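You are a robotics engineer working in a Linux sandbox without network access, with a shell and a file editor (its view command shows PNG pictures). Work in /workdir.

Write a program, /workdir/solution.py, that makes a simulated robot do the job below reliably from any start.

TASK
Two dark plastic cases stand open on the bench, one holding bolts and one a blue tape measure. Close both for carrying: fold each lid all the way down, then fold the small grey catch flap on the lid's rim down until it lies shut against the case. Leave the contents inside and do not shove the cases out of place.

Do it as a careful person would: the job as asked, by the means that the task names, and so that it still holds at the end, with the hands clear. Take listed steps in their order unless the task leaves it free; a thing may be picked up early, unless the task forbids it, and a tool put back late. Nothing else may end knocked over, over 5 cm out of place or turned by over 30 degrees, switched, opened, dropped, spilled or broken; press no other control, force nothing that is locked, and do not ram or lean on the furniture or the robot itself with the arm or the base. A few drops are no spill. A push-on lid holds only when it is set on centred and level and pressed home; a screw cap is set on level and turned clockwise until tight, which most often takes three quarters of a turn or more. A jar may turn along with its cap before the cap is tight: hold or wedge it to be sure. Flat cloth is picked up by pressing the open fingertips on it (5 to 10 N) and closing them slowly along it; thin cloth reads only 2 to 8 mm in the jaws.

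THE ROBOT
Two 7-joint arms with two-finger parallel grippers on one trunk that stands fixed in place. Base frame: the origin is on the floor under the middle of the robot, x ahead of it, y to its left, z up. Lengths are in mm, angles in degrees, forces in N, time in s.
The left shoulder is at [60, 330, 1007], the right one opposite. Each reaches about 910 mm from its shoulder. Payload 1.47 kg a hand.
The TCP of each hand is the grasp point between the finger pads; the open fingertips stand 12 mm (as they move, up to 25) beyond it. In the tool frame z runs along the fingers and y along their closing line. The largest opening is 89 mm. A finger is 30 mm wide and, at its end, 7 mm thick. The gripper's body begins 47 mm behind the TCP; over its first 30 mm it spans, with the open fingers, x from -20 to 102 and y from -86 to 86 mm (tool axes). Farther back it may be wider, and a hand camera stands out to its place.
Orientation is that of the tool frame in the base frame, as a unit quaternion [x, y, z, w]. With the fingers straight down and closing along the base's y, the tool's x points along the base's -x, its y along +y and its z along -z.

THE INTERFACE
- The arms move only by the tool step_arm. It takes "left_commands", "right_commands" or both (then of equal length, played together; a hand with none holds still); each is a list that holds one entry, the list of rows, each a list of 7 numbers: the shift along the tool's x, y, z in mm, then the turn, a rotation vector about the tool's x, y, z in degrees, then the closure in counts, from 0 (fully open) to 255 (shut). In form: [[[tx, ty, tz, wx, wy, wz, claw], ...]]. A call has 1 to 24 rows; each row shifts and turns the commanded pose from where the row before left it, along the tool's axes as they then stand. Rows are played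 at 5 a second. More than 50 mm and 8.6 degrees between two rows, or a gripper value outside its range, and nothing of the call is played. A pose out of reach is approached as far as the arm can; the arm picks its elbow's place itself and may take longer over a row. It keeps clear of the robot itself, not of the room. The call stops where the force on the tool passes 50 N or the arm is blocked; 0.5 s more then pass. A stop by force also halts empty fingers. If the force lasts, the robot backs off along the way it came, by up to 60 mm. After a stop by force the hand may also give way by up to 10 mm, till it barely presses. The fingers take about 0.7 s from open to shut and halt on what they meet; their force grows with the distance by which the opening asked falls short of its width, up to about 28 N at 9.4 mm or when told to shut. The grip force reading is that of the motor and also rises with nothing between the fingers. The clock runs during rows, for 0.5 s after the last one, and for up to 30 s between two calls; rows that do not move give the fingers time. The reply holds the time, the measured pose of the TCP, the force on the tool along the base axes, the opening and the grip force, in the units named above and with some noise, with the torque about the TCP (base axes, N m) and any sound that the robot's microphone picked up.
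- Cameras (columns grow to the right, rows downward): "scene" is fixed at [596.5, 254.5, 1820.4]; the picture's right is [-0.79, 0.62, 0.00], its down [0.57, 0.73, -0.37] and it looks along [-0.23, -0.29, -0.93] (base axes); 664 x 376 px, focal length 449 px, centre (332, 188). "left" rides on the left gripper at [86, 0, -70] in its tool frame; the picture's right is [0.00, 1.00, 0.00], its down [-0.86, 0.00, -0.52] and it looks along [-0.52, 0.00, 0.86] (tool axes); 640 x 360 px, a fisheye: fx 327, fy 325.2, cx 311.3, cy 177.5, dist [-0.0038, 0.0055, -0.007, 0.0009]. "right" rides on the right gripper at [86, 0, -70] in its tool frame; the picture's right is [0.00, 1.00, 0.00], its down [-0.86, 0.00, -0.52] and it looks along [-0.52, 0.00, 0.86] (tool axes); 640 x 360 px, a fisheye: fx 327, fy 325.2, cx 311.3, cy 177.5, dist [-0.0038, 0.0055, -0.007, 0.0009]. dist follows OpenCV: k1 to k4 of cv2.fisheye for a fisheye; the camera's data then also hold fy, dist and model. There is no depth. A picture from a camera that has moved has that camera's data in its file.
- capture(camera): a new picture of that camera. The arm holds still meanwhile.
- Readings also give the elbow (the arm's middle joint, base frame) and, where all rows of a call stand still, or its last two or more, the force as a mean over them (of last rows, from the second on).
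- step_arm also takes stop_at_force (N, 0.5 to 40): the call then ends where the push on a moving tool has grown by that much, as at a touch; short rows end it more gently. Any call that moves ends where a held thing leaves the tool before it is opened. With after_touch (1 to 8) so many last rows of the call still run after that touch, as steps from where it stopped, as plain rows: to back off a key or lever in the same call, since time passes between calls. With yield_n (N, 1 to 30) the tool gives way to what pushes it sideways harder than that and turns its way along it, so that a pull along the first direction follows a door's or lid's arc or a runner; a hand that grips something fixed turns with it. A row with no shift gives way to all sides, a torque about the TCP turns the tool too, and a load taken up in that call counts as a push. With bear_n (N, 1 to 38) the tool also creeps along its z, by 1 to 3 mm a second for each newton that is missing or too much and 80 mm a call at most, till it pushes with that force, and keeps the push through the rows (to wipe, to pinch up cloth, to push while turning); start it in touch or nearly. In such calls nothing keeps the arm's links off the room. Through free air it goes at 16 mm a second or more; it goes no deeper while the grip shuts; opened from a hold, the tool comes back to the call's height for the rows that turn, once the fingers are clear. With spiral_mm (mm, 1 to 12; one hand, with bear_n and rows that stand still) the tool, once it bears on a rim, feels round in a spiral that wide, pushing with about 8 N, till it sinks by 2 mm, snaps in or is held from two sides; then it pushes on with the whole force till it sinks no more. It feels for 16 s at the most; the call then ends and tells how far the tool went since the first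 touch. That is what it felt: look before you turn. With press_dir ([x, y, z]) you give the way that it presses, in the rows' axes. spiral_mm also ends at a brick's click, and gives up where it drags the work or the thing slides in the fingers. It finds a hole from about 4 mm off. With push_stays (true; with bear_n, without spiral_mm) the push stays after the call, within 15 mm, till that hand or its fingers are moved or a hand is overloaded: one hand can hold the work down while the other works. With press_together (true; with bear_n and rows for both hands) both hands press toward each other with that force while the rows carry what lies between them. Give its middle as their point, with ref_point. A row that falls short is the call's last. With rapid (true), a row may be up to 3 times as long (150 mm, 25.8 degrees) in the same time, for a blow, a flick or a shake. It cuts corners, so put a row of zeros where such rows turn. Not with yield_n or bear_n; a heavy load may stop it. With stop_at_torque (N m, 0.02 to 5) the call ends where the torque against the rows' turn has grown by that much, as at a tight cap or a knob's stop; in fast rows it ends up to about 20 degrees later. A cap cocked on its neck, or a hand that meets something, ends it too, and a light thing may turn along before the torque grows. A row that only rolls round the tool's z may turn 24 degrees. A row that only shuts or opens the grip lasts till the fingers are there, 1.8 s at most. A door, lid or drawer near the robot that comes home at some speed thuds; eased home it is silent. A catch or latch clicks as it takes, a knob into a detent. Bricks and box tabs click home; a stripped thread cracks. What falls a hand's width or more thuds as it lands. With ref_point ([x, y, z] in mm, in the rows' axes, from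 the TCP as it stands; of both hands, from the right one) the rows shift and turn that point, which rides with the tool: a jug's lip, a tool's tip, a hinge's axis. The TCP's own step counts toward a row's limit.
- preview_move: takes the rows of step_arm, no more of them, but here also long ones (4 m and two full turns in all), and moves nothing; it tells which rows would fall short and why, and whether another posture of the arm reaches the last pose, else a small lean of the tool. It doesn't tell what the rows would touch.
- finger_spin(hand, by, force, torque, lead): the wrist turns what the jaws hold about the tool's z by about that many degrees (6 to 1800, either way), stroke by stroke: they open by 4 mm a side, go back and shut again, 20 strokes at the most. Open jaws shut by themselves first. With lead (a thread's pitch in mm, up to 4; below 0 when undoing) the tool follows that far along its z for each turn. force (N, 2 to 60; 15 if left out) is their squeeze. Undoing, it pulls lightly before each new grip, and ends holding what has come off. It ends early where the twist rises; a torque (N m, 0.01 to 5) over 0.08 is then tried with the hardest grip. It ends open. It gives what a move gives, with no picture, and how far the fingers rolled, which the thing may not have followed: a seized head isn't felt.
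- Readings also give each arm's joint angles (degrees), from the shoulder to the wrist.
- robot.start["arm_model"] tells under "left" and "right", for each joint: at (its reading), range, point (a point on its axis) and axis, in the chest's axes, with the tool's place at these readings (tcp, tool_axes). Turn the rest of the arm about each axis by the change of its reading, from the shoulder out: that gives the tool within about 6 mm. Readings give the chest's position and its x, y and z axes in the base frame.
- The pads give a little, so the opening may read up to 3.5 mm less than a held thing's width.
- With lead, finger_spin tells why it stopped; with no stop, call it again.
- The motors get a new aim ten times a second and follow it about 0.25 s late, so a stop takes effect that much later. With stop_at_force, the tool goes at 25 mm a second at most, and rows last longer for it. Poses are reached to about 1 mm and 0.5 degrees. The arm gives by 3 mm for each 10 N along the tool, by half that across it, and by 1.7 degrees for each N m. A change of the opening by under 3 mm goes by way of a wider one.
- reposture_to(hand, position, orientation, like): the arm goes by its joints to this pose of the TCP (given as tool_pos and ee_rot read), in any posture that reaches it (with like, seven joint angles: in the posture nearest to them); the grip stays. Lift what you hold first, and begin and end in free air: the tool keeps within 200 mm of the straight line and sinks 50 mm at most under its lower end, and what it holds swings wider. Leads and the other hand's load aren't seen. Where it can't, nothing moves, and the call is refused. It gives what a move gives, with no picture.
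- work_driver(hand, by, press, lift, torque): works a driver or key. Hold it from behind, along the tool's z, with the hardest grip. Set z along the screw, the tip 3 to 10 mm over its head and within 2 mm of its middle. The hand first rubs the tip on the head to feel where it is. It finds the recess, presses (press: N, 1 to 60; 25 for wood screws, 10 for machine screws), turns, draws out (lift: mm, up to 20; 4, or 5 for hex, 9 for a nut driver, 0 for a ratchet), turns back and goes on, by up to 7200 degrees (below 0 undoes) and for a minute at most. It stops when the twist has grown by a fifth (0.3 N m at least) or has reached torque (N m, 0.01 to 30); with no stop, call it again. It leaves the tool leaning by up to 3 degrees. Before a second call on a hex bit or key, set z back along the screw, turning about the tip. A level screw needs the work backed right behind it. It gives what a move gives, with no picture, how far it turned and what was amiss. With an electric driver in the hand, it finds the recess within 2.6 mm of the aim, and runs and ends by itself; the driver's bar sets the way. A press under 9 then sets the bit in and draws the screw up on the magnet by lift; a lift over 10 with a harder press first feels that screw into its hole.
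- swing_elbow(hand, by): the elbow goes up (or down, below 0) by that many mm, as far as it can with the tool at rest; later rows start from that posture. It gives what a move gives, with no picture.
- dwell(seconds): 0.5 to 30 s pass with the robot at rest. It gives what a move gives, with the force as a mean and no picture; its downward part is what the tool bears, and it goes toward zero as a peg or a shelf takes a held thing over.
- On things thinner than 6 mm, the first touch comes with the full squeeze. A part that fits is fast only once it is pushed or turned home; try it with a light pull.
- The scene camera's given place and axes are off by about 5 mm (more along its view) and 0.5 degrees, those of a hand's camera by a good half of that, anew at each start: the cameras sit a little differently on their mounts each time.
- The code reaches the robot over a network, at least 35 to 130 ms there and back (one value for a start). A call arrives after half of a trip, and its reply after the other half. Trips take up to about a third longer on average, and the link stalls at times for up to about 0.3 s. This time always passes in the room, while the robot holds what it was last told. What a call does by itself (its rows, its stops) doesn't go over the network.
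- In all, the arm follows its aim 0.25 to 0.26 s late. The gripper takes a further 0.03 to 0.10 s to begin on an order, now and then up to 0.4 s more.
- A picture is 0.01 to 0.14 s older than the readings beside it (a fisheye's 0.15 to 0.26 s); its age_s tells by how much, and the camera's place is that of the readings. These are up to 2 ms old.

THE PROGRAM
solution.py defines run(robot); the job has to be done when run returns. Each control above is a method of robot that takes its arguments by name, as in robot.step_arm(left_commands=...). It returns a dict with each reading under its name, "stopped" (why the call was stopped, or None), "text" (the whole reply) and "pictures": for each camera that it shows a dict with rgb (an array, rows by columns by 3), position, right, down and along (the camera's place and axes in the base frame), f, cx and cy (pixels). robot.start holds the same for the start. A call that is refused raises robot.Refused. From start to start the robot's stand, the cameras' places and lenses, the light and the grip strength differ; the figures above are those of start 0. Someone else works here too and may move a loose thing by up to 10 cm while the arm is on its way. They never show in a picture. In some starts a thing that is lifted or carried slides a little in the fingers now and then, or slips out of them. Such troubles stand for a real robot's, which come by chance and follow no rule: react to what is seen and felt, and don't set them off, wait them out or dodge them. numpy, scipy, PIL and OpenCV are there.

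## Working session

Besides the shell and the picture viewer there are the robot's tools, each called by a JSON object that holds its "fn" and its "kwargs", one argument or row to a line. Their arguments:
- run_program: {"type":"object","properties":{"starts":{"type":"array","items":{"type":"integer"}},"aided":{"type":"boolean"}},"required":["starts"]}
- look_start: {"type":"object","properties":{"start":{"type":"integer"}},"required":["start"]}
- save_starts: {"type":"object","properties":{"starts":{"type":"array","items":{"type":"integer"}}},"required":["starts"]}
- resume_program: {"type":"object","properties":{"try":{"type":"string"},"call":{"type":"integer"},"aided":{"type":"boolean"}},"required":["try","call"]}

Start 0 reads:
clock: 0.0
left_tool_pos: [290.2, 135.5, 1317.0]
left_ee_rot: [0.0, 1.0, 0.0, 0.0]
left_ft_force: [-0.1, 0.1, 0.2]
left_torque: [-0.06, -0.04, 0.01]
left_width: 88.8
left_finger_force: 0.1
left_joint angles: [40.3, -12.3, -0.1, 67.5, 0.0, 124.9, -139.8]
left_elbow: [49.6, 335.8, 1304.6]
right_tool_pos: [301.3, -108.7, 1274.0]
right_ee_rot: [0.0, 1.0, 0.0, 0.0]
right_ft_force: [0.0, -0.9, -0.8]
right_torque: [0.01, -0.05, 0.02]
right_width: 88.5
right_finger_force: 0.0
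right_joint angles: [44.8, -14.9, -1.7, 79.4, -0.4, 115.4, -137.0]
right_elbow: [45.9, -350.0, 1305.0]
chest position: [0.1, 0.0, 1007.1]
chest axes: [[1.0, 0.0, 0.0], [0.0, 1.0, 0.0], [0.0, 0.0, 1.0]]
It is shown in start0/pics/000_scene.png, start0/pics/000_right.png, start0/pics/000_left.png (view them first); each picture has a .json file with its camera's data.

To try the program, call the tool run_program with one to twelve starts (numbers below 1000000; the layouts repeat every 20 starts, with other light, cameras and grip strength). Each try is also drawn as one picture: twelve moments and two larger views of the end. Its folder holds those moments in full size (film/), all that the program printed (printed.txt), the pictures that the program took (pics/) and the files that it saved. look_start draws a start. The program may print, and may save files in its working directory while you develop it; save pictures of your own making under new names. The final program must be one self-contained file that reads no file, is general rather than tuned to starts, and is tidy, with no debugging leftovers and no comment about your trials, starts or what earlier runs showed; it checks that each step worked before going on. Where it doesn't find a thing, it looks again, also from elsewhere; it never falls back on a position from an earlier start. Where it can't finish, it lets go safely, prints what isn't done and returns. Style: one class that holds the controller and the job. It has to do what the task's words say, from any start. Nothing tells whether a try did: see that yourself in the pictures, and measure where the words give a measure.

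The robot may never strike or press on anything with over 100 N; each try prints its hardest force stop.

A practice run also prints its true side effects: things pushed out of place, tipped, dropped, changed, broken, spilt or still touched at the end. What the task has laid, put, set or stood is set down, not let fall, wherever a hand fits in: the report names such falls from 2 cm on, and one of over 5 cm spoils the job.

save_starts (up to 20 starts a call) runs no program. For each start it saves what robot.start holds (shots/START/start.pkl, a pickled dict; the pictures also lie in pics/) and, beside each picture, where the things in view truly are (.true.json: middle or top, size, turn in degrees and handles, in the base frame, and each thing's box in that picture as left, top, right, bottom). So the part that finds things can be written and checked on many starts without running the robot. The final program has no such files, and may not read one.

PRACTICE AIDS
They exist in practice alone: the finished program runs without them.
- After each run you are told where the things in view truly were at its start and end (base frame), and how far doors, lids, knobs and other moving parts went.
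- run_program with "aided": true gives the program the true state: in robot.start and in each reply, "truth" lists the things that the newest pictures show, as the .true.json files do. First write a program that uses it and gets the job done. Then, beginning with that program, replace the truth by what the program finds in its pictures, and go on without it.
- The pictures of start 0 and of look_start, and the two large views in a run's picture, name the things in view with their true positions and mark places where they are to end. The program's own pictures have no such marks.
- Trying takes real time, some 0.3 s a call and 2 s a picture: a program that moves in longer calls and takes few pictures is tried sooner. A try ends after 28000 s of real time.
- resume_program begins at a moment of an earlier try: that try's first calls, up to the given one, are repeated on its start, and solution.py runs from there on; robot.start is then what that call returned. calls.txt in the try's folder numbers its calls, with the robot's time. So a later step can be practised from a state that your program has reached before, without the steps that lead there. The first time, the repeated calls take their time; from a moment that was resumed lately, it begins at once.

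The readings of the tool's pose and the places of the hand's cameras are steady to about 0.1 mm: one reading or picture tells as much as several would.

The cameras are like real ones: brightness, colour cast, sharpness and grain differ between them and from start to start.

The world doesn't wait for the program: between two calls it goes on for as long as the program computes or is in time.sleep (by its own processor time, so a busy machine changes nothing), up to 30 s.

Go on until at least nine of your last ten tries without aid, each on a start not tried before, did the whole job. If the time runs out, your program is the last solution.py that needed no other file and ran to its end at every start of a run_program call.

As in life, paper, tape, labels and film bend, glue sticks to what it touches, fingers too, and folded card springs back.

```bash
cd /workdir; ls -laR . | head -50; cat start0/pics/*.json; nproc; free -g
```

```text
.:
total 16
drwxr-xr-x  4 agent agent 4096 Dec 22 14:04 .
drwxr-xr-x 22 root  root  4096 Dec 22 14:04 ..
drwxr-xr-x  2 agent agent 4096 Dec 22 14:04 pics
drwxr-xr-x  3 agent agent 4096 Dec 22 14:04 start0

./pics:
total 8
drwxr-xr-x 2 agent agent 4096 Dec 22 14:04 .
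drwxr-xr-x 4 agent agent 4096 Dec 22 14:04 ..

./start0:
total 12
drwxr-xr-x 3 agent agent 4096 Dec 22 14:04 .
drwxr-xr-x 4 agent agent 4096 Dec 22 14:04 ..
drwxr-xr-x 2 agent agent 4096 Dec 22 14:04 pics

./start0/pics:
total 852
drwxr-xr-x 2 agent agent   4096 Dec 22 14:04 .
drwxr-xr-x 3 agent agent   4096 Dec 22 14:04 ..
-rw-r--r-- 1 agent agent    266 Jan  1  1970 000_left.json
-rw-r--r-- 1 agent agent 264043 Jan  1  1970 000_left.png
-rw-r--r-- 1 agent agent    269 Jan  1  1970 000_right.json
-rw-r--r-- 1 agent agent 257666 Jan  1  1970 000_right.png
-rw-r--r-- 1 agent agent    196 Jan  1  1970 000_scene.json
-rw-r--r-- 1 agent agent 323628 Jan  1  1970 000_scene.png
{"position": [203.6, 135.7, 1386.4], "right": [-0.0005, 1.0, -0.0006], "down": [0.856, 0.0008, 0.517], "along": [0.517, -0.0002, -0.856], "f": 327.0, "cx": 311.3, "cy": 177.5, "fy": 325.2, "dist": [-0.0038, 0.0055, -0.007, 0.0009], "model": "fisheye", "age_s": 0.22}{"position": [215.8, -109.8, 1344.0], "right": [-0.0008, 1.0, -0.0006], "down": [0.856, 0.001, 0.5169], "along": [0.5169, -0.0001, -0.856], "f": 327.0, "cx": 311.3, "cy": 177.5, "fy": 325.2, "dist": [-0.0038, 0.0055, -0.007, 0.0009], "model": "fisheye", "age_s": 0.181}{"position": [596.5, 254.5, 1820.4], "right": [-0.7852, 0.6192, 0.0], "down": [0.5742, 0.7282, -0.3742], "along": [-0.2317, -0.2938, -0.9274], "f": 449.3, "cx": 332.0, "cy": 188.0, "age_s": 0.041}2
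               total        used        free      shared  buff/cache   available
Mem:               3           0           3           0           0           3
Swap:              0           0           0
```

View /workdir/start0/pics/000_scene.png

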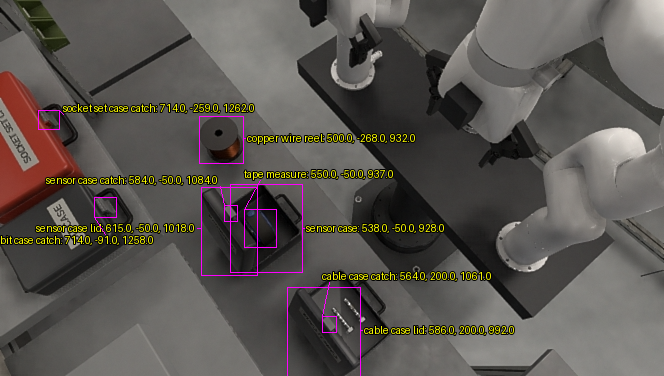

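View /workdir/start0/pics/000_right.png

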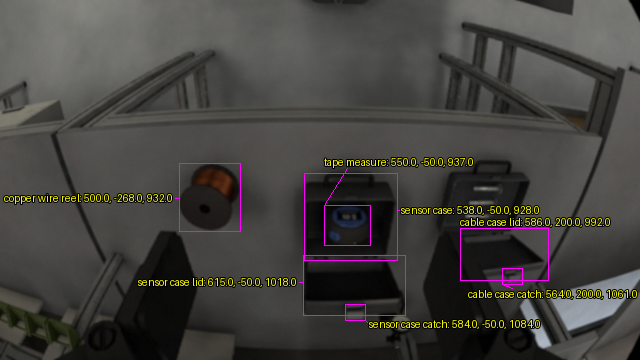

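View /workdir/start0/pics/000_left.png

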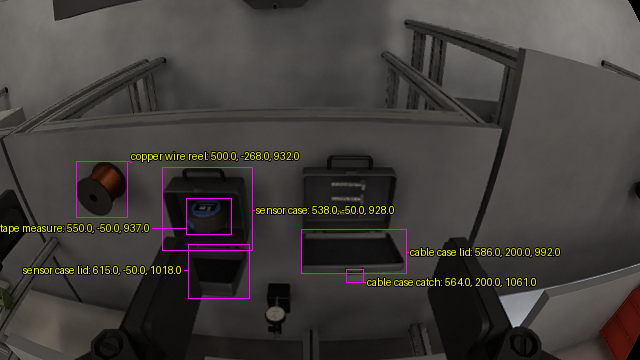

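{"fn": "save_starts", "kwargs": {
  "starts": [0,1,2,3,4,5,6,7,8,9,10,11,12,13,14,15,16,17,18,19]
}}

```text
shots/0: start.pkl, pics/000_scene.true.json, pics/000_right.true.json, pics/000_left.true.json
shots/1: start.pkl, pics/000_scene.true.json, pics/000_right.true.json, pics/000_left.true.json
shots/2: start.pkl, pics/000_scene.true.json, pics/000_right.true.json, pics/000_left.true.json
shots/3: start.pkl, pics/000_scene.true.json, pics/000_right.true.json, pics/000_left.true.json
shots/4: start.pkl, pics/000_scene.true.json, pics/000_right.true.json, pics/000_left.true.json
shots/5: start.pkl, pics/000_scene.true.json, pics/000_right.true.json, pics/000_left.true.json
shots/6: start.pkl, pics/000_scene.true.json, pics/000_right.true.json, pics/000_left.true.json
shots/7: start.pkl, pics/000_scene.true.json, pics/000_right.true.json, pics/000_left.true.json
shots/8: start.pkl, pics/000_scene.true.json, pics/000_right.true.json, pics/000_left.true.json
shots/9: start.pkl, pics/000_scene.true.json, pics/000_right.true.json, pics/000_left.true.json
shots/10: start.pkl, pics/000_scene.true.json, pics/000_right.true.json, pics/000_left.true.json
shots/11: start.pkl, pics/000_scene.true.json, pics/000_right.true.json, pics/000_left.true.json
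shots/12: start.pkl, pics/000_scene.true.json, pics/000_right.true.json, pics/000_left.true.json
shots/13: start.pkl, pics/000_scene.true.json, pics/000_right.true.json, pics/000_left.true.json
shots/14: start.pkl, pics/000_scene.true.json, pics/000_right.true.json, pics/000_left.true.json
shots/15: start.pkl, pics/000_scene.true.json, pics/000_right.true.json, pics/000_left.true.json
shots/16: start.pkl, pics/000_scene.true.json, pics/000_right.true.json, pics/000_left.true.json
shots/17: start.pkl, pics/000_scene.true.json, pics/000_right.true.json, pics/000_left.true.json
shots/18: start.pkl, pics/000_scene.true.json, pics/000_right.true.json, pics/000_left.true.json
shots/19: start.pkl, pics/000_scene.true.json, pics/000_right.true.json, pics/000_left.true.json
```

```bash
cd /workdir; ls -R shots/0; cat shots/0/pics/*.true.json; python3 -c "
import pickle,numpy as np
d=pickle.load(open('shots/0/start.pkl','rb'))
for k,v in d.items():
    if k=='pictures':
        for c,p in v.items():
            print(c,{a:(b.shape if hasattr(b,'shape') else b) for a,b in p.items()})
    else: print(k,repr(v))
"; python3 -V; python3 -c "import cv2,scipy,numpy;print(cv2.__version__,scipy.__version__,numpy.__version__)"; pip list 2>/dev/null
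```

```text
shots/0:
pics
start.pkl

shots/0/pics:
000_left.json
000_left.png
000_left.true.json
000_right.json
000_right.png
000_right.true.json
000_scene.json
000_scene.png
000_scene.true.json
{"time_s": 0.0, "things": [{"name": "cable case lid", "centre": [586.0, 200.0, 992.0], "handles": [[564.0, 152.0, 1049.0]], "moves": "turns", "axis": [0.0, 1.0, 0.0], "pivot": [592.0, 200.0, 930.0], "now": 73.9, "shut_open": [0.0, 110.0], "box": [301, 229, 406, 273]}, {"name": "cable case catch", "centre": [564.0, 200.0, 1061.0], "handles": [[567.0, 200.0, 1069.0]], "moves": "turns", "axis": [0.0, 1.0, 0.0], "pivot": [564.0, 200.0, 1052.0], "now": 90.0, "shut_open": [0.0, 90.0], "box": [346, 269, 363, 282]}, {"name": "sensor case lid", "centre": [615.0, -50.0, 1018.0], "handles": [[584.0, -92.0, 1072.0]], "moves": "turns", "axis": [0.0, 1.0, 0.0], "pivot": [612.0, -50.0, 953.0], "now": 74.0, "shut_open": [0.0, 110.0], "box": [188, 244, 249, 298]}, {"name": "sensor case catch", "centre": [584.0, -50.0, 1084.0], "handles": [[588.0, -50.0, 1092.0]], "moves": "turns", "axis": [0.0, 1.0, 0.0], "pivot": [584.0, -50.0, 1075.0], "now": 90.0, "shut_open": [0.0, 90.0]}, {"name": "bit case catch", "centre": [714.0, -91.0, 1258.0], "handles": [[709.0, -91.0, 1251.0]], "moves": "turns", "axis": [0.0, 1.0, 0.0], "pivot": [717.0, -91.0, 1267.0], "now": -0.0, "shut_open": [0.0, 90.0]}, {"name": "tape measure", "centre": [550.0, -50.0, 937.0], "size": [72.0, 32.0, 67.0], "yaw": -90.0, "tilt": 1, "foot_top_z": [904.0, 971.0], "box": [186, 198, 231, 234]}, {"name": "copper wire reel", "centre": [500.0, -268.0, 932.0], "size": [84.0, 80.0, 65.0], "yaw": -90.0, "tilt": 0, "foot_top_z": [900.0, 965.0], "box": [76, 161, 127, 217]}, {"name": "sensor case", "centre": [538.0, -50.0, 928.0], "size": [140.0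, 154.0, 56.0], "yaw": -90.0, "tilt": 0, "foot_top_z": [900.0, 956.0], "box": [162, 167, 252, 250]}, {"name": "socket set case catch", "centre": [714.0, -259.0, 1262.0], "handles": [[709.0, -259.0, 1255.0]], "moves": "turns", "axis": [0.0, 1.0, 0.0], "pivot": [717.0, -259.0, 1271.0], "now": -0.0, "shut_open": [0.0, 90.0]}]}{"time_s": 0.0, "things": [{"name": "cable case lid", "centre": [586.0, 200.0, 992.0], "handles": [[564.0, 152.0, 1049.0]], "moves": "turns", "axis": [0.0, 1.0, 0.0], "pivot": [592.0, 200.0, 930.0], "now": 73.9, "shut_open": [0.0, 110.0], "box": [460, 228, 548, 280]}, {"name": "cable case catch", "centre": [564.0, 200.0, 1061.0], "handles": [[567.0, 200.0, 1069.0]], "moves": "turns", "axis": [0.0, 1.0, 0.0], "pivot": [564.0, 200.0, 1052.0], "now": 90.0, "shut_open": [0.0, 90.0], "box": [502, 268, 522, 284]}, {"name": "sensor case lid", "centre": [615.0, -50.0, 1018.0], "handles": [[584.0, -92.0, 1072.0]], "moves": "turns", "axis": [0.0, 1.0, 0.0], "pivot": [612.0, -50.0, 953.0], "now": 74.0, "shut_open": [0.0, 110.0], "box": [303, 255, 405, 315]}, {"name": "sensor case catch", "centre": [584.0, -50.0, 1084.0], "handles": [[588.0, -50.0, 1092.0]], "moves": "turns", "axis": [0.0, 1.0, 0.0], "pivot": [584.0, -50.0, 1075.0], "now": 90.0, "shut_open": [0.0, 90.0], "box": [345, 304, 365, 320]}, {"name": "bit case catch", "centre": [714.0, -91.0, 1258.0], "handles": [[709.0, -91.0, 1251.0]], "moves": "turns", "axis": [0.0, 1.0, 0.0], "pivot": [717.0, -91.0, 1267.0], "now": -0.0, "shut_open": [0.0, 90.0]}, {"name": "tape measure", "centre": [550.0, -50.0, 937.0], "size": [72.0, 32.0, 67.0], "yaw": -90.0, "tilt": 1, "foot_top_z": [904.0, 971.0], "box": [324, 205, 370, 245]}, {"name": "copper wire reel", "centre": [500.0, -268.0, 932.0], "size": [84.0, 80.0, 65.0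], "yaw": -90.0, "tilt": 0, "foot_top_z": [900.0, 965.0], "box": [179, 163, 240, 231]}, {"name": "sensor case", "centre": [538.0, -50.0, 928.0], "size": [140.0, 154.0, 56.0], "yaw": -90.0, "tilt": 0, "foot_top_z": [900.0, 956.0], "box": [304, 173, 397, 260]}, {"name": "socket set case catch", "centre": [714.0, -259.0, 1262.0], "handles": [[709.0, -259.0, 1255.0]], "moves": "turns", "axis": [0.0, 1.0, 0.0], "pivot": [717.0, -259.0, 1271.0], "now": -0.0, "shut_open": [0.0, 90.0]}]}{"time_s": 0.0, "things": [{"name": "cable case lid", "centre": [586.0, 200.0, 992.0], "handles": [[564.0, 152.0, 1049.0]], "moves": "turns", "axis": [0.0, 1.0, 0.0], "pivot": [592.0, 200.0, 930.0], "now": 73.9, "shut_open": [0.0, 110.0], "box": [287, 287, 360, 376]}, {"name": "cable case catch", "centre": [564.0, 200.0, 1061.0], "handles": [[567.0, 200.0, 1069.0]], "moves": "turns", "axis": [0.0, 1.0, 0.0], "pivot": [564.0, 200.0, 1052.0], "now": 90.0, "shut_open": [0.0, 90.0], "box": [322, 316, 336, 332]}, {"name": "sensor case lid", "centre": [615.0, -50.0, 1018.0], "handles": [[584.0, -92.0, 1072.0]], "moves": "turns", "axis": [0.0, 1.0, 0.0], "pivot": [612.0, -50.0, 953.0], "now": 74.0, "shut_open": [0.0, 110.0], "box": [201, 187, 257, 275]}, {"name": "sensor case catch", "centre": [584.0, -50.0, 1084.0], "handles": [[588.0, -50.0, 1092.0]], "moves": "turns", "axis": [0.0, 1.0, 0.0], "pivot": [584.0, -50.0, 1075.0], "now": 90.0, "shut_open": [0.0, 90.0], "box": [224, 205, 237, 221]}, {"name": "bit case catch", "centre": [714.0, -91.0, 1258.0], "handles": [[709.0, -91.0, 1251.0]], "moves": "turns", "axis": [0.0, 1.0, 0.0], "pivot": [717.0, -91.0, 1267.0], "now": -0.0, "shut_open": [0.0, 90.0], "box": [94, 197, 116, 217]}, {"name": "tape measure", "centre": [550.0, -50.0, 937.0], "size": [72.0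, 32.0, 67.0], "yaw": -90.0, "tilt": 1, "foot_top_z": [904.0, 971.0], "box": [244, 209, 276, 247]}, {"name": "copper wire reel", "centre": [500.0, -268.0, 932.0], "size": [84.0, 80.0, 65.0], "yaw": -90.0, "tilt": 0, "foot_top_z": [900.0, 965.0], "box": [199, 116, 243, 163]}, {"name": "sensor case", "centre": [538.0, -50.0, 928.0], "size": [140.0, 154.0, 56.0], "yaw": -90.0, "tilt": 0, "foot_top_z": [900.0, 956.0], "box": [230, 184, 302, 272]}, {"name": "socket set case catch", "centre": [714.0, -259.0, 1262.0], "handles": [[709.0, -259.0, 1255.0]], "moves": "turns", "axis": [0.0, 1.0, 0.0], "pivot": [717.0, -259.0, 1271.0], "now": -0.0, "shut_open": [0.0, 90.0], "box": [38, 110, 59, 129]}]}stopped None
text 'clock: 0.0\nleft_tool_pos: [290.2, 135.5, 1317.0]\nleft_ee_rot: [0.0, 1.0, 0.0, 0.0]\nleft_ft_force: [-0.1, 0.1, 0.2]\nleft_torque: [-0.06, -0.04, 0.01]\nleft_width: 88.8\nleft_finger_force: 0.1\nleft_joint angles: [40.3, -12.3, -0.1, 67.5, 0.0, 124.9, -139.8]\nleft_elbow: [49.6, 335.8, 1304.6]\nright_tool_pos: [301.3, -108.7, 1274.0]\nright_ee_rot: [0.0, 1.0, 0.0, 0.0]\nright_ft_force: [0.0, -0.9, -0.8]\nright_torque: [0.01, -0.05, 0.02]\nright_width: 88.5\nright_finger_force: 0.0\nright_joint angles: [44.8, -14.9, -1.7, 79.4, -0.4, 115.4, -137.0]\nright_elbow: [45.9, -350.0, 1305.0]\nchest position: [0.1, 0.0, 1007.1]\nchest axes: [[1.0, 0.0, 0.0], [0.0, 1.0, 0.0], [0.0, 0.0, 1.0]]'
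clock 0.0
left_tool_pos [290.2, 135.5, 1317.0]
left_ee_rot [0.0, 1.0, 0.0, 0.0]
left_ft_force [-0.1, 0.1, 0.2]
left_torque [-0.06, -0.04, 0.01]
left_width 88.8
left_finger_force 0.1
left_joint angles [40.3, -12.3, -0.1, 67.5, 0.0, 124.9, -139.8]
left_elbow [49.6, 335.8, 1304.6]
right_tool_pos [301.3, -108.7, 1274.0]
right_ee_rot [0.0, 1.0, 0.0, 0.0]
right_ft_force [0.0, -0.9, -0.8]
right_torque [0.01, -0.05, 0.02]
right_width 88.5
right_finger_force 0.0
right_joint angles [44.8, -14.9, -1.7, 79.4, -0.4, 115.4, -137.0]
right_elbow [45.9, -350.0, 1305.0]
chest position [0.1, 0.0, 1007.1]
chest axes [[1.0, 0.0, 0.0], [0.0, 1.0, 0.0], [0.0, 0.0, 1.0]]
scene {'position': (3,), 'right': (3,), 'down': (3,), 'along': (3,), 'f': 449.3, 'cx': 332.0, 'cy': 188.0, 'age_s': 0.041, 'rgb': (376, 664, 3)}
right {'position': (3,), 'right': (3,), 'down': (3,), 'along': (3,), 'f': 327.0, 'cx': 311.3, 'cy': 177.5, 'fy': 325.2, 'dist': (4,), 'model': 'fisheye', 'age_s': 0.181, 'rgb': (360, 640, 3)}
left {'position': (3,), 'right': (3,), 'down': (3,), 'along': (3,), 'f': 327.0, 'cx': 311.3, 'cy': 177.5, 'fy': 325.2, 'dist': (4,), 'model': 'fisheye', 'age_s': 0.22, 'rgb': (360, 640, 3)}
arm_model {'left': {'at': [40.32, -12.33, -0.1, 67.49, -0.03, 124.85, -139.79], 'range': [[-175.0, 175.0], [-116.0, 118.0], [-175.0, 175.0], [-3.0, 181.0], [-175.0, 175.0], [-95.0, 178.0], [-175.0, 175.0]], 'point': [[60.0, 330.0, 0.0], [60.0, 330.0, 0.0], [12.3, 370.5, 286.2], [51.4, 337.4, 297.5], [232.3, 184.5, 556.8], [232.3, 184.5, 556.8], [290.3, 135.5, 459.8]], 'axis': [[0.0, 0.0, -1.0], [0.6471, 0.7624, 0.0], [0.1628, -0.1382, -0.9769], [0.6458, 0.7635, -0.0004], [-0.6267, 0.5298, -0.5714], [0.6456, 0.7637, 0.0], [0.0, -0.0001, 1.0]], 'slides': [False, False, False, False, False, False, False], 'tcp': [290.3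, 135.5, 310.0], 'tool_axes': [[-1.0, 0.0, 0.0], [0.0, 1.0, 0.0001], [0.0, 0.0001, -1.0]]}, 'right': {'at': [44.79, -14.88, -1.67, 79.43, -0.44, 115.45, -137.03], 'range': [[-175.0, 175.0], [-116.0, 118.0], [-175.0, 175.0], [-3.0, 181.0], [-175.0, 175.0], [-95.0, 178.0], [-175.0, 175.0]], 'point': [[60.0, -330.0, 0.0], [60.0, -330.0, 0.0], [6.6, -383.0, 283.2], [43.7, -348.4, 296.6], [246.0, -160.7, 513.8], [246.0, -160.7, 513.8], [301.6, -108.9, 416.8]], 'axis': [[0.0, 0.0, 1.0], [-0.7046, 0.7096, 0.0], [-0.1823, -0.181, 0.9664], [-0.6843, 0.7292, 0.0075], [0.6606, 0.6156, 0.4297], [-0.6819, 0.7315, 0.0005], [-0.0003, 0.0004, -1.0]], 'slides': [False, False, False, False, False, False, False], 'tcp': [301.5, -108.8, 267.0], 'tool_axes': [[-1.0, -0.0003, 0.0003], [-0.0003, 1.0, 0.0004], [-0.0003, 0.0004, -1.0]]}}
Python 3.13.15
4.12.0 1.16.1 2.3.5
```

```bash
cd /workdir; mkdir -p tools viz; cat > tools/summ.py <<'E'
import json,glob,pickle,sys,numpy as np
for s in map(int,sys.argv[1:]):
    th={}
    for f in glob.glob(f'shots/{s}/pics/*.true.json'):
        for t in json.load(open(f))['things']: th[t['name']]=t
    d=pickle.load(open(f'shots/{s}/start.pkl','rb'))
    print('==',s,'L',d['left_tool_pos'],d['left_ee_rot'],'R',d['right_tool_pos'],d['right_ee_rot'],'chest',d['chest position'], 'scene',d['pictures']['scene']['position'])
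    for n,t in sorted(th.items()):
        if 'pivot' in t: print('   ',n,'c',t['centre'],'h',t['handles'],'ax',t['axis'],'piv',t['pivot'],'now',t['now'],t['shut_open'])
        else: print('   ',n,t.get('centre'),t.get('size'),t.get('yaw'),t.get('foot_top_z'))
E
python3 tools/summ.py $(seq 0 9)
```

```text
== 0 L [290.2, 135.5, 1317.0] [0.0, 1.0, 0.0, 0.0] R [301.3, -108.7, 1274.0] [0.0, 1.0, 0.0, 0.0] chest [0.1, 0.0, 1007.1] scene [ 596.5  254.5 1820.4]
    bit case catch c [714.0, -91.0, 1258.0] h [[709.0, -91.0, 1251.0]] ax [0.0, 1.0, 0.0] piv [717.0, -91.0, 1267.0] now -0.0 [0.0, 90.0]
    cable case catch c [564.0, 200.0, 1061.0] h [[567.0, 200.0, 1069.0]] ax [0.0, 1.0, 0.0] piv [564.0, 200.0, 1052.0] now 90.0 [0.0, 90.0]
    cable case lid c [586.0, 200.0, 992.0] h [[564.0, 152.0, 1049.0]] ax [0.0, 1.0, 0.0] piv [592.0, 200.0, 930.0] now 73.9 [0.0, 110.0]
    copper wire reel [500.0, -268.0, 932.0] [84.0, 80.0, 65.0] -90.0 [900.0, 965.0]
    sensor case [538.0, -50.0, 928.0] [140.0, 154.0, 56.0] -90.0 [900.0, 956.0]
    sensor case catch c [584.0, -50.0, 1084.0] h [[588.0, -50.0, 1092.0]] ax [0.0, 1.0, 0.0] piv [584.0, -50.0, 1075.0] now 90.0 [0.0, 90.0]
    sensor case lid c [615.0, -50.0, 1018.0] h [[584.0, -92.0, 1072.0]] ax [0.0, 1.0, 0.0] piv [612.0, -50.0, 953.0] now 74.0 [0.0, 110.0]
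    socket set case catch c [714.0, -259.0, 1262.0] h [[709.0, -259.0, 1255.0]] ax [0.0, 1.0, 0.0] piv [717.0, -259.0, 1271.0] now -0.0 [0.0, 90.0]
    tape measure [550.0, -50.0, 937.0] [72.0, 32.0, 67.0] -90.0 [904.0, 971.0]
== 1 L [365.0, 142.2, 1251.2] [0.0, 1.0, 0.0, 0.0] R [346.3, -182.9, 1234.3] [0.0, 1.0, 0.0, 0.0] chest [-0.0, 0.0, 1006.8] scene [ 610.5   84.1 1828.8]
    bit case [768.0, -191.0, 1247.0] [100.0, 154.0, 33.0] -90.0 [1231.0, 1264.0]
    bit case catch c [714.0, -191.0, 1258.0] h [[709.0, -191.0, 1251.0]] ax [0.0, 1.0, 0.0] piv [717.0, -191.0, 1267.0] now -0.0 [0.0, 90.0]
    cable case [518.0, 100.0, 917.0] [160.0, 154.0, 33.0] -90.0 [900.0, 933.0]
    cable case catch c [564.0, 100.0, 1061.0] h [[567.0, 100.0, 1069.0]] ax [0.0, 1.0, 0.0] piv [564.0, 100.0, 1052.0] now 90.0 [0.0, 90.0]
    cable case lid c [586.0, 100.0, 992.0] h [[564.0, 52.0, 1049.0]] ax [0.0, 1.0, 0.0] piv [592.0, 100.0, 930.0] now 73.9 [0.0, 110.0]
    charger case [768.0, 195.0, 1184.0] [160.0, 154.0, 37.0] -90.0 [1166.0, 1202.0]
    charger case lid c [780.0, 195.0, 1212.0] h [[720.0, 147.0, 1205.0]] ax [0.0, 1.0, 0.0] piv [842.0, 195.0, 1199.0] now -0.0 [0.0, 110.0]
    copper wire reel [500.0, -368.0, 932.0] [84.0, 80.0, 65.0] -90.0 [900.0, 965.0]
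    sensor case [538.0, -150.0, 928.0] [140.0, 154.0, 56.0] -90.0 [900.0, 956.0]
    sensor case catch c [584.0, -150.0, 1084.0] h [[588.0, -150.0, 1092.0]] ax [0.0, 1.0, 0.0] piv [584.0, -150.0, 1075.0] now 90.0 [0.0, 90.0]
    sensor case lid c [615.0, -150.0, 1018.0] h [[584.0, -192.0, 1072.0]] ax [0.0, 1.0, 0.0] piv [612.0, -150.0, 953.0] now 74.0 [0.0, 110.0]
    socket set case catch c [714.0, -359.0, 1262.0] h [[709.0, -359.0, 1255.0]] ax [0.0, 1.0, 0.0] piv [717.0, -359.0, 1271.0] now -0.0 [0.0, 90.0]
    tape measure [550.0, -150.0, 937.0] [72.0, 32.0, 67.0] -90.0 [904.0, 971.0]
    ten-millimetre bolt [560.0, 100.0, 913.0] [58.0, 20.0, 17.0] -90.0 [904.0, 921.0]
== 2 L [342.9, 188.3, 1276.9] [0.0, 1.0, 0.001, 0.001] R [298.1, -117.7, 1299.5] [0.0, 1.0, 0.0, 0.0] chest [0.0, -0.1, 1007.1] scene [ 616.  -150.6 1812.3]
    cable case [518.0, 150.0, 917.0] [160.0, 154.0, 33.0] -90.0 [900.0, 933.0]
    cable case catch c [564.0, 150.0, 1061.0] h [[567.0, 150.0, 1069.0]] ax [0.0, 1.0, 0.0] piv [564.0, 150.0, 1052.0] now 90.0 [0.0, 90.0]
    cable case lid c [586.0, 150.0, 992.0] h [[564.0, 102.0, 1049.0]] ax [0.0, 1.0, 0.0] piv [592.0, 150.0, 930.0] now 73.9 [0.0, 110.0]
    charger case [768.0, 245.0, 1184.0] [160.0, 154.0, 37.0] -90.0 [1166.0, 1202.0]
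    charger case catch c [715.0, 245.0, 1197.0] h [[709.0, 245.0, 1190.0]] ax [0.0, 1.0, 0.0] piv [717.0, 245.0, 1206.0] now -0.0 [0.0, 90.0]
    charger case lid c [780.0, 245.0, 1212.0] h [[720.0, 197.0, 1205.0]] ax [0.0, 1.0, 0.0] piv [842.0, 245.0, 1199.0] now -0.0 [0.0, 110.0]
    sensor case catch c [584.0, -100.0, 1084.0] h [[588.0, -100.0, 1092.0]] ax [0.0, 1.0, 0.0] piv [584.0, -100.0, 1075.0] now 90.0 [0.0, 90.0]
    sensor case lid c [615.0, -100.0, 1018.0] h [[584.0, -142.0, 1072.0]] ax [0.0, 1.0, 0.0] piv [612.0, -100.0, 953.0] now 74.0 [0.0, 110.0]
    tape measure [550.0, -100.0, 937.0] [72.0, 32.0, 67.0] -90.0 [904.0, 971.0]
    ten-millimetre bolt [560.0, 150.0, 913.0] [58.0, 20.0, 17.0] -90.0 [904.0, 921.0]
== 3 L [359.6, 154.9, 1203.4] [0.0, 1.0, 0.0, 0.0] R [311.4, -75.4, 1241.9] [0.0, 1.0, 0.0, 0.0] chest [-0.0, -0.1, 1007.1] scene [ 552.5   25.2 2217.2]
    bit case catch c [714.0, -91.0, 1258.0] h [[709.0, -91.0, 1251.0]] ax [0.0, 1.0, 0.0] piv [717.0, -91.0, 1267.0] now -0.0 [0.0, 90.0]
    cable case [518.0, 200.0, 917.0] [160.0, 154.0, 33.0] -90.0 [900.0, 933.0]
    cable case catch c [564.0, 200.0, 1061.0] h [[567.0, 200.0, 1069.0]] ax [0.0, 1.0, 0.0] piv [564.0, 200.0, 1052.0] now 90.0 [0.0, 90.0]
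    cable case lid c [586.0, 200.0, 992.0] h [[564.0, 152.0, 1049.0]] ax [0.0, 1.0, 0.0] piv [592.0, 200.0, 930.0] now 73.9 [0.0, 110.0]
    charger case [768.0, 295.0, 1184.0] [160.0, 154.0, 37.0] -90.0 [1166.0, 1202.0]
    charger case catch c [715.0, 295.0, 1197.0] h [[709.0, 295.0, 1190.0]] ax [0.0, 1.0, 0.0] piv [717.0, 295.0, 1206.0] now -0.0 [0.0, 90.0]
    charger case lid c [780.0, 295.0, 1212.0] h [[720.0, 247.0, 1205.0]] ax [0.0, 1.0, 0.0] piv [842.0, 295.0, 1199.0] now -0.0 [0.0, 110.0]
    copper wire reel [500.0, -268.0, 932.0] [84.0, 80.0, 65.0] -90.0 [900.0, 965.0]
    sensor case [538.0, -50.0, 928.0] [140.0, 154.0, 56.0] -90.0 [900.0, 956.0]
    sensor case catch c [584.0, -50.0, 1084.0] h [[588.0, -50.0, 1092.0]] ax [0.0, 1.0, 0.0] piv [584.0, -50.0, 1075.0] now 90.0 [0.0, 90.0]
    sensor case lid c [615.0, -50.0, 1018.0] h [[584.0, -92.0, 1072.0]] ax [0.0, 1.0, 0.0] piv [612.0, -50.0, 953.0] now 74.0 [0.0, 110.0]
    tape measure [550.0, -50.0, 937.0] [72.0, 32.0, 67.0] -90.0 [904.0, 971.0]
    ten-millimetre bolt [560.0, 200.0, 913.0] [58.0, 20.0, 17.0] -90.0 [904.0, 921.0]
== 4 L [308.9, 84.5, 1293.7] [0.0, 1.0, 0.0, 0.0] R [286.3, -143.5, 1303.9] [0.0, 1.0, 0.0, 0.0] chest [-0.1, 0.1, 1007.0] scene [ 597.9  -35.7 2198.6]
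    bit case catch c [714.0, -191.0, 1258.0] h [[709.0, -191.0, 1251.0]] ax [0.0, 1.0, 0.0] piv [717.0, -191.0, 1267.0] now -0.0 [0.0, 90.0]
    cable case [518.0, 100.0, 917.0] [160.0, 154.0, 33.0] -90.0 [900.0, 933.0]
    cable case catch c [564.0, 100.0, 1061.0] h [[567.0, 100.0, 1069.0]] ax [0.0, 1.0, 0.0] piv [564.0, 100.0, 1052.0] now 90.0 [0.0, 90.0]
    cable case lid c [586.0, 100.0, 992.0] h [[564.0, 52.0, 1049.0]] ax [0.0, 1.0, 0.0] piv [592.0, 100.0, 930.0] now 73.9 [0.0, 110.0]
    charger case catch c [714.0, 195.0, 1197.0] h [[709.0, 195.0, 1190.0]] ax [0.0, 1.0, 0.0] piv [717.0, 195.0, 1206.0] now -0.0 [0.0, 90.0]
    sensor case catch c [584.0, -150.0, 1084.0] h [[588.0, -150.0, 1092.0]] ax [0.0, 1.0, 0.0] piv [584.0, -150.0, 1075.0] now 90.0 [0.0, 90.0]
    sensor case lid c [615.0, -150.0, 1018.0] h [[584.0, -192.0, 1072.0]] ax [0.0, 1.0, 0.0] piv [612.0, -150.0, 953.0] now 74.0 [0.0, 110.0]
    ten-millimetre bolt [530.0, 100.0, 913.0] [58.0, 20.0, 17.0] -90.0 [904.0, 921.0]
== 5 L [295.0, 125.0, 1296.8] [0.0, 1.0, 0.0, 0.0] R [305.0, -98.1, 1293.3] [0.0, 1.0, 0.0, 0.0] chest [-0.0, -0.0, 1006.9] scene [ 648.5  168.3 1811.5]
    bit case catch c [714.0, -141.0, 1258.0] h [[709.0, -141.0, 1251.0]] ax [0.0, 1.0, 0.0] piv [717.0, -141.0, 1267.0] now -0.0 [0.0, 90.0]
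    cable case catch c [564.0, 150.0, 1061.0] h [[567.0, 150.0, 1069.0]] ax [0.0, 1.0, 0.0] piv [564.0, 150.0, 1052.0] now 90.0 [0.0, 90.0]
    cable case lid c [586.0, 150.0, 992.0] h [[564.0, 102.0, 1049.0]] ax [0.0, 1.0, 0.0] piv [592.0, 150.0, 930.0] now 73.9 [0.0, 110.0]
    sensor case [538.0, -100.0, 928.0] [140.0, 154.0, 56.0] -90.0 [900.0, 956.0]
    sensor case catch c [584.0, -100.0, 1084.0] h [[588.0, -100.0, 1092.0]] ax [0.0, 1.0, 0.0] piv [584.0, -100.0, 1075.0] now 90.0 [0.0, 90.0]
    sensor case lid c [615.0, -100.0, 1018.0] h [[584.0, -142.0, 1072.0]] ax [0.0, 1.0, 0.0] piv [612.0, -100.0, 953.0] now 74.0 [0.0, 110.0]
    tape measure [550.0, -100.0, 937.0] [72.0, 32.0, 67.0] -90.0 [904.0, 971.0]
    ten-millimetre bolt [500.0, 150.0, 913.0] [58.0, 20.0, 17.0] -90.0 [904.0, 921.0]
== 6 L [270.5, 171.8, 1290.8] [0.0, 1.0, 0.0, 0.0] R [370.8, -125.9, 1203.5] [0.0, 1.0, 0.0, 0.0] chest [0.0, 0.1, 1007.1] scene [ 655.3  113.5 1834.1]
    bit case [768.0, -91.0, 1247.0] [100.0, 154.0, 33.0] -90.0 [1231.0, 1264.0]
    bit case catch c [714.0, -91.0, 1258.0] h [[709.0, -91.0, 1251.0]] ax [0.0, 1.0, 0.0] piv [717.0, -91.0, 1267.0] now -0.0 [0.0, 90.0]
    bit case lid c [781.0, -91.0, 1272.0] h [[720.0, -121.0, 1266.0]] ax [0.0, 1.0, 0.0] piv [842.0, -91.0, 1260.0] now -0.0 [0.0, 110.0]
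    cable case catch c [564.0, 200.0, 1061.0] h [[567.0, 200.0, 1069.0]] ax [0.0, 1.0, 0.0] piv [564.0, 200.0, 1052.0] now 90.0 [0.0, 90.0]
    cable case lid c [586.0, 200.0, 992.0] h [[564.0, 152.0, 1049.0]] ax [0.0, 1.0, 0.0] piv [592.0, 200.0, 930.0] now 73.9 [0.0, 110.0]
    copper wire reel [500.0, -268.0, 932.0] [84.0, 80.0, 65.0] -90.0 [900.0, 965.0]
    sensor case [538.0, -50.0, 928.0] [140.0, 154.0, 56.0] -90.0 [900.0, 956.0]
    sensor case catch c [584.0, -50.0, 1084.0] h [[588.0, -50.0, 1092.0]] ax [0.0, 1.0, 0.0] piv [584.0, -50.0, 1075.0] now 90.0 [0.0, 90.0]
    sensor case lid c [615.0, -50.0, 1018.0] h [[584.0, -92.0, 1072.0]] ax [0.0, 1.0, 0.0] piv [612.0, -50.0, 953.0] now 74.0 [0.0, 110.0]
    socket set case [768.0, -259.0, 1249.0] [200.0, 154.0, 37.0] -90.0 [1231.0, 1267.0]
    socket set case catch c [714.0, -259.0, 1262.0] h [[709.0, -259.0, 1255.0]] ax [0.0, 1.0, 0.0] piv [717.0, -259.0, 1271.0] now -0.0 [0.0, 90.0]
    socket set case lid c [780.0, -259.0, 1277.0] h [[720.0, -319.0, 1270.0]] ax [0.0, 1.0, 0.0] piv [842.0, -259.0, 1264.0] now -0.0 [0.0, 110.0]
    tape measure [550.0, -50.0, 937.0] [72.0, 32.0, 67.0] -90.0 [904.0, 971.0]
    ten-millimetre bolt [500.0, 200.0, 913.0] [58.0, 20.0, 17.0] -90.0 [904.0, 921.0]
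== 7 L [300.9, 110.0, 1262.5] [0.0, 1.0, 0.0, 0.0] R [291.2, -133.7, 1283.8] [0.0, 1.0, 0.0, 0.0] chest [0.1, 0.1, 1007.0] scene [ 659.7  -55.6 1821.4]
    cable case [518.0, 100.0, 917.0] [160.0, 154.0, 33.0] -90.0 [900.0, 933.0]
    cable case catch c [564.0, 100.0, 1061.0] h [[567.0, 100.0, 1069.0]] ax [0.0, 1.0, 0.0] piv [564.0, 100.0, 1052.0] now 90.0 [0.0, 90.0]
    cable case lid c [586.0, 100.0, 992.0] h [[564.0, 52.0, 1049.0]] ax [0.0, 1.0, 0.0] piv [592.0, 100.0, 930.0] now 73.9 [0.0, 110.0]
    sensor case [538.0, -150.0, 928.0] [140.0, 154.0, 56.0] -90.0 [900.0, 956.0]
    sensor case catch c [584.0, -150.0, 1084.0] h [[588.0, -150.0, 1092.0]] ax [0.0, 1.0, 0.0] piv [584.0, -150.0, 1075.0] now 90.0 [0.0, 90.0]
    sensor case lid c [615.0, -150.0, 1018.0] h [[584.0, -192.0, 1072.0]] ax [0.0, 1.0, 0.0] piv [612.0, -150.0, 953.0] now 74.0 [0.0, 110.0]
    tape measure [550.0, -150.0, 937.0] [72.0, 32.0, 67.0] -90.0 [904.0, 971.0]
    ten-millimetre bolt [560.0, 100.0, 913.0] [58.0, 20.0, 17.0] -90.0 [904.0, 921.0]
== 8 L [291.6, 132.6, 1306.7] [0.0, 1.0, 0.001, 0.001] R [346.4, -182.5, 1203.7] [0.0, 1.0, 0.0, 0.0] chest [-0.0, 0.2, 1007.0] scene [ 739.8  142.  2168.9]
    bit case [768.0, -141.0, 1247.0] [100.0, 154.0, 33.0] -90.0 [1231.0, 1264.0]
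    bit case catch c [714.0, -141.0, 1258.0] h [[709.0, -141.0, 1251.0]] ax [0.0, 1.0, 0.0] piv [717.0, -141.0, 1267.0] now -0.0 [0.0, 90.0]
    bit case lid c [781.0, -141.0, 1272.0] h [[720.0, -171.0, 1266.0]] ax [0.0, 1.0, 0.0] piv [842.0, -141.0, 1260.0] now -0.0 [0.0, 110.0]
    cable case catch c [564.0, 150.0, 1061.0] h [[567.0, 150.0, 1069.0]] ax [0.0, 1.0, 0.0] piv [564.0, 150.0, 1052.0] now 90.0 [0.0, 90.0]
    cable case lid c [586.0, 150.0, 992.0] h [[564.0, 102.0, 1049.0]] ax [0.0, 1.0, 0.0] piv [592.0, 150.0, 930.0] now 73.9 [0.0, 110.0]
    copper wire reel [500.0, -318.0, 932.0] [84.0, 80.0, 65.0] -90.0 [900.0, 965.0]
    sensor case [538.0, -100.0, 928.0] [140.0, 154.0, 56.0] -90.0 [900.0, 956.0]
    sensor case catch c [584.0, -100.0, 1084.0] h [[588.0, -100.0, 1092.0]] ax [0.0, 1.0, 0.0] piv [584.0, -100.0, 1075.0] now 90.0 [0.0, 90.0]
    sensor case lid c [615.0, -100.0, 1018.0] h [[584.0, -142.0, 1072.0]] ax [0.0, 1.0, 0.0] piv [612.0, -100.0, 953.0] now 74.0 [0.0, 110.0]
    socket set case catch c [714.0, -309.0, 1262.0] h [[709.0, -309.0, 1255.0]] ax [0.0, 1.0, 0.0] piv [717.0, -309.0, 1271.0] now -0.0 [0.0, 90.0]
    tape measure [550.0, -100.0, 937.0] [72.0, 32.0, 67.0] -90.0 [904.0, 971.0]
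    ten-millimetre bolt [500.0, 150.0, 913.0] [58.0, 20.0, 17.0] -90.0 [904.0, 921.0]
== 9 L [295.8, 123.6, 1262.7] [0.0, 1.0, 0.0, 0.0] R [370.2, -127.5, 1223.8] [0.0, 1.0, 0.0, 0.0] chest [-0.1, 0.2, 1007.1] scene [ 605.4   28.7 1854. ]
    cable case [518.0, 200.0, 917.0] [160.0, 154.0, 33.0] -90.0 [900.0, 933.0]
    cable case catch c [564.0, 200.0, 1061.0] h [[567.0, 200.0, 1069.0]] ax [0.0, 1.0, 0.0] piv [564.0, 200.0, 1052.0] now 90.0 [0.0, 90.0]
    cable case lid c [586.0, 200.0, 992.0] h [[564.0, 152.0, 1049.0]] ax [0.0, 1.0, 0.0] piv [592.0, 200.0, 930.0] now 73.9 [0.0, 110.0]
    copper wire reel [500.0, -268.0, 932.0] [84.0, 80.0, 65.0] -90.0 [900.0, 965.0]
    sensor case [538.0, -50.0, 928.0] [140.0, 154.0, 56.0] -90.0 [900.0, 956.0]
    sensor case catch c [584.0, -50.0, 1084.0] h [[588.0, -50.0, 1092.0]] ax [0.0, 1.0, 0.0] piv [584.0, -50.0, 1075.0] now 90.0 [0.0, 90.0]
    sensor case lid c [615.0, -50.0, 1018.0] h [[584.0, -92.0, 1072.0]] ax [0.0, 1.0, 0.0] piv [612.0, -50.0, 953.0] now 74.0 [0.0, 110.0]
    tape measure [550.0, -50.0, 937.0] [72.0, 32.0, 67.0] -90.0 [904.0, 971.0]
    ten-millimetre bolt [560.0, 200.0, 913.0] [58.0, 20.0, 17.0] -90.0 [904.0, 921.0]
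```

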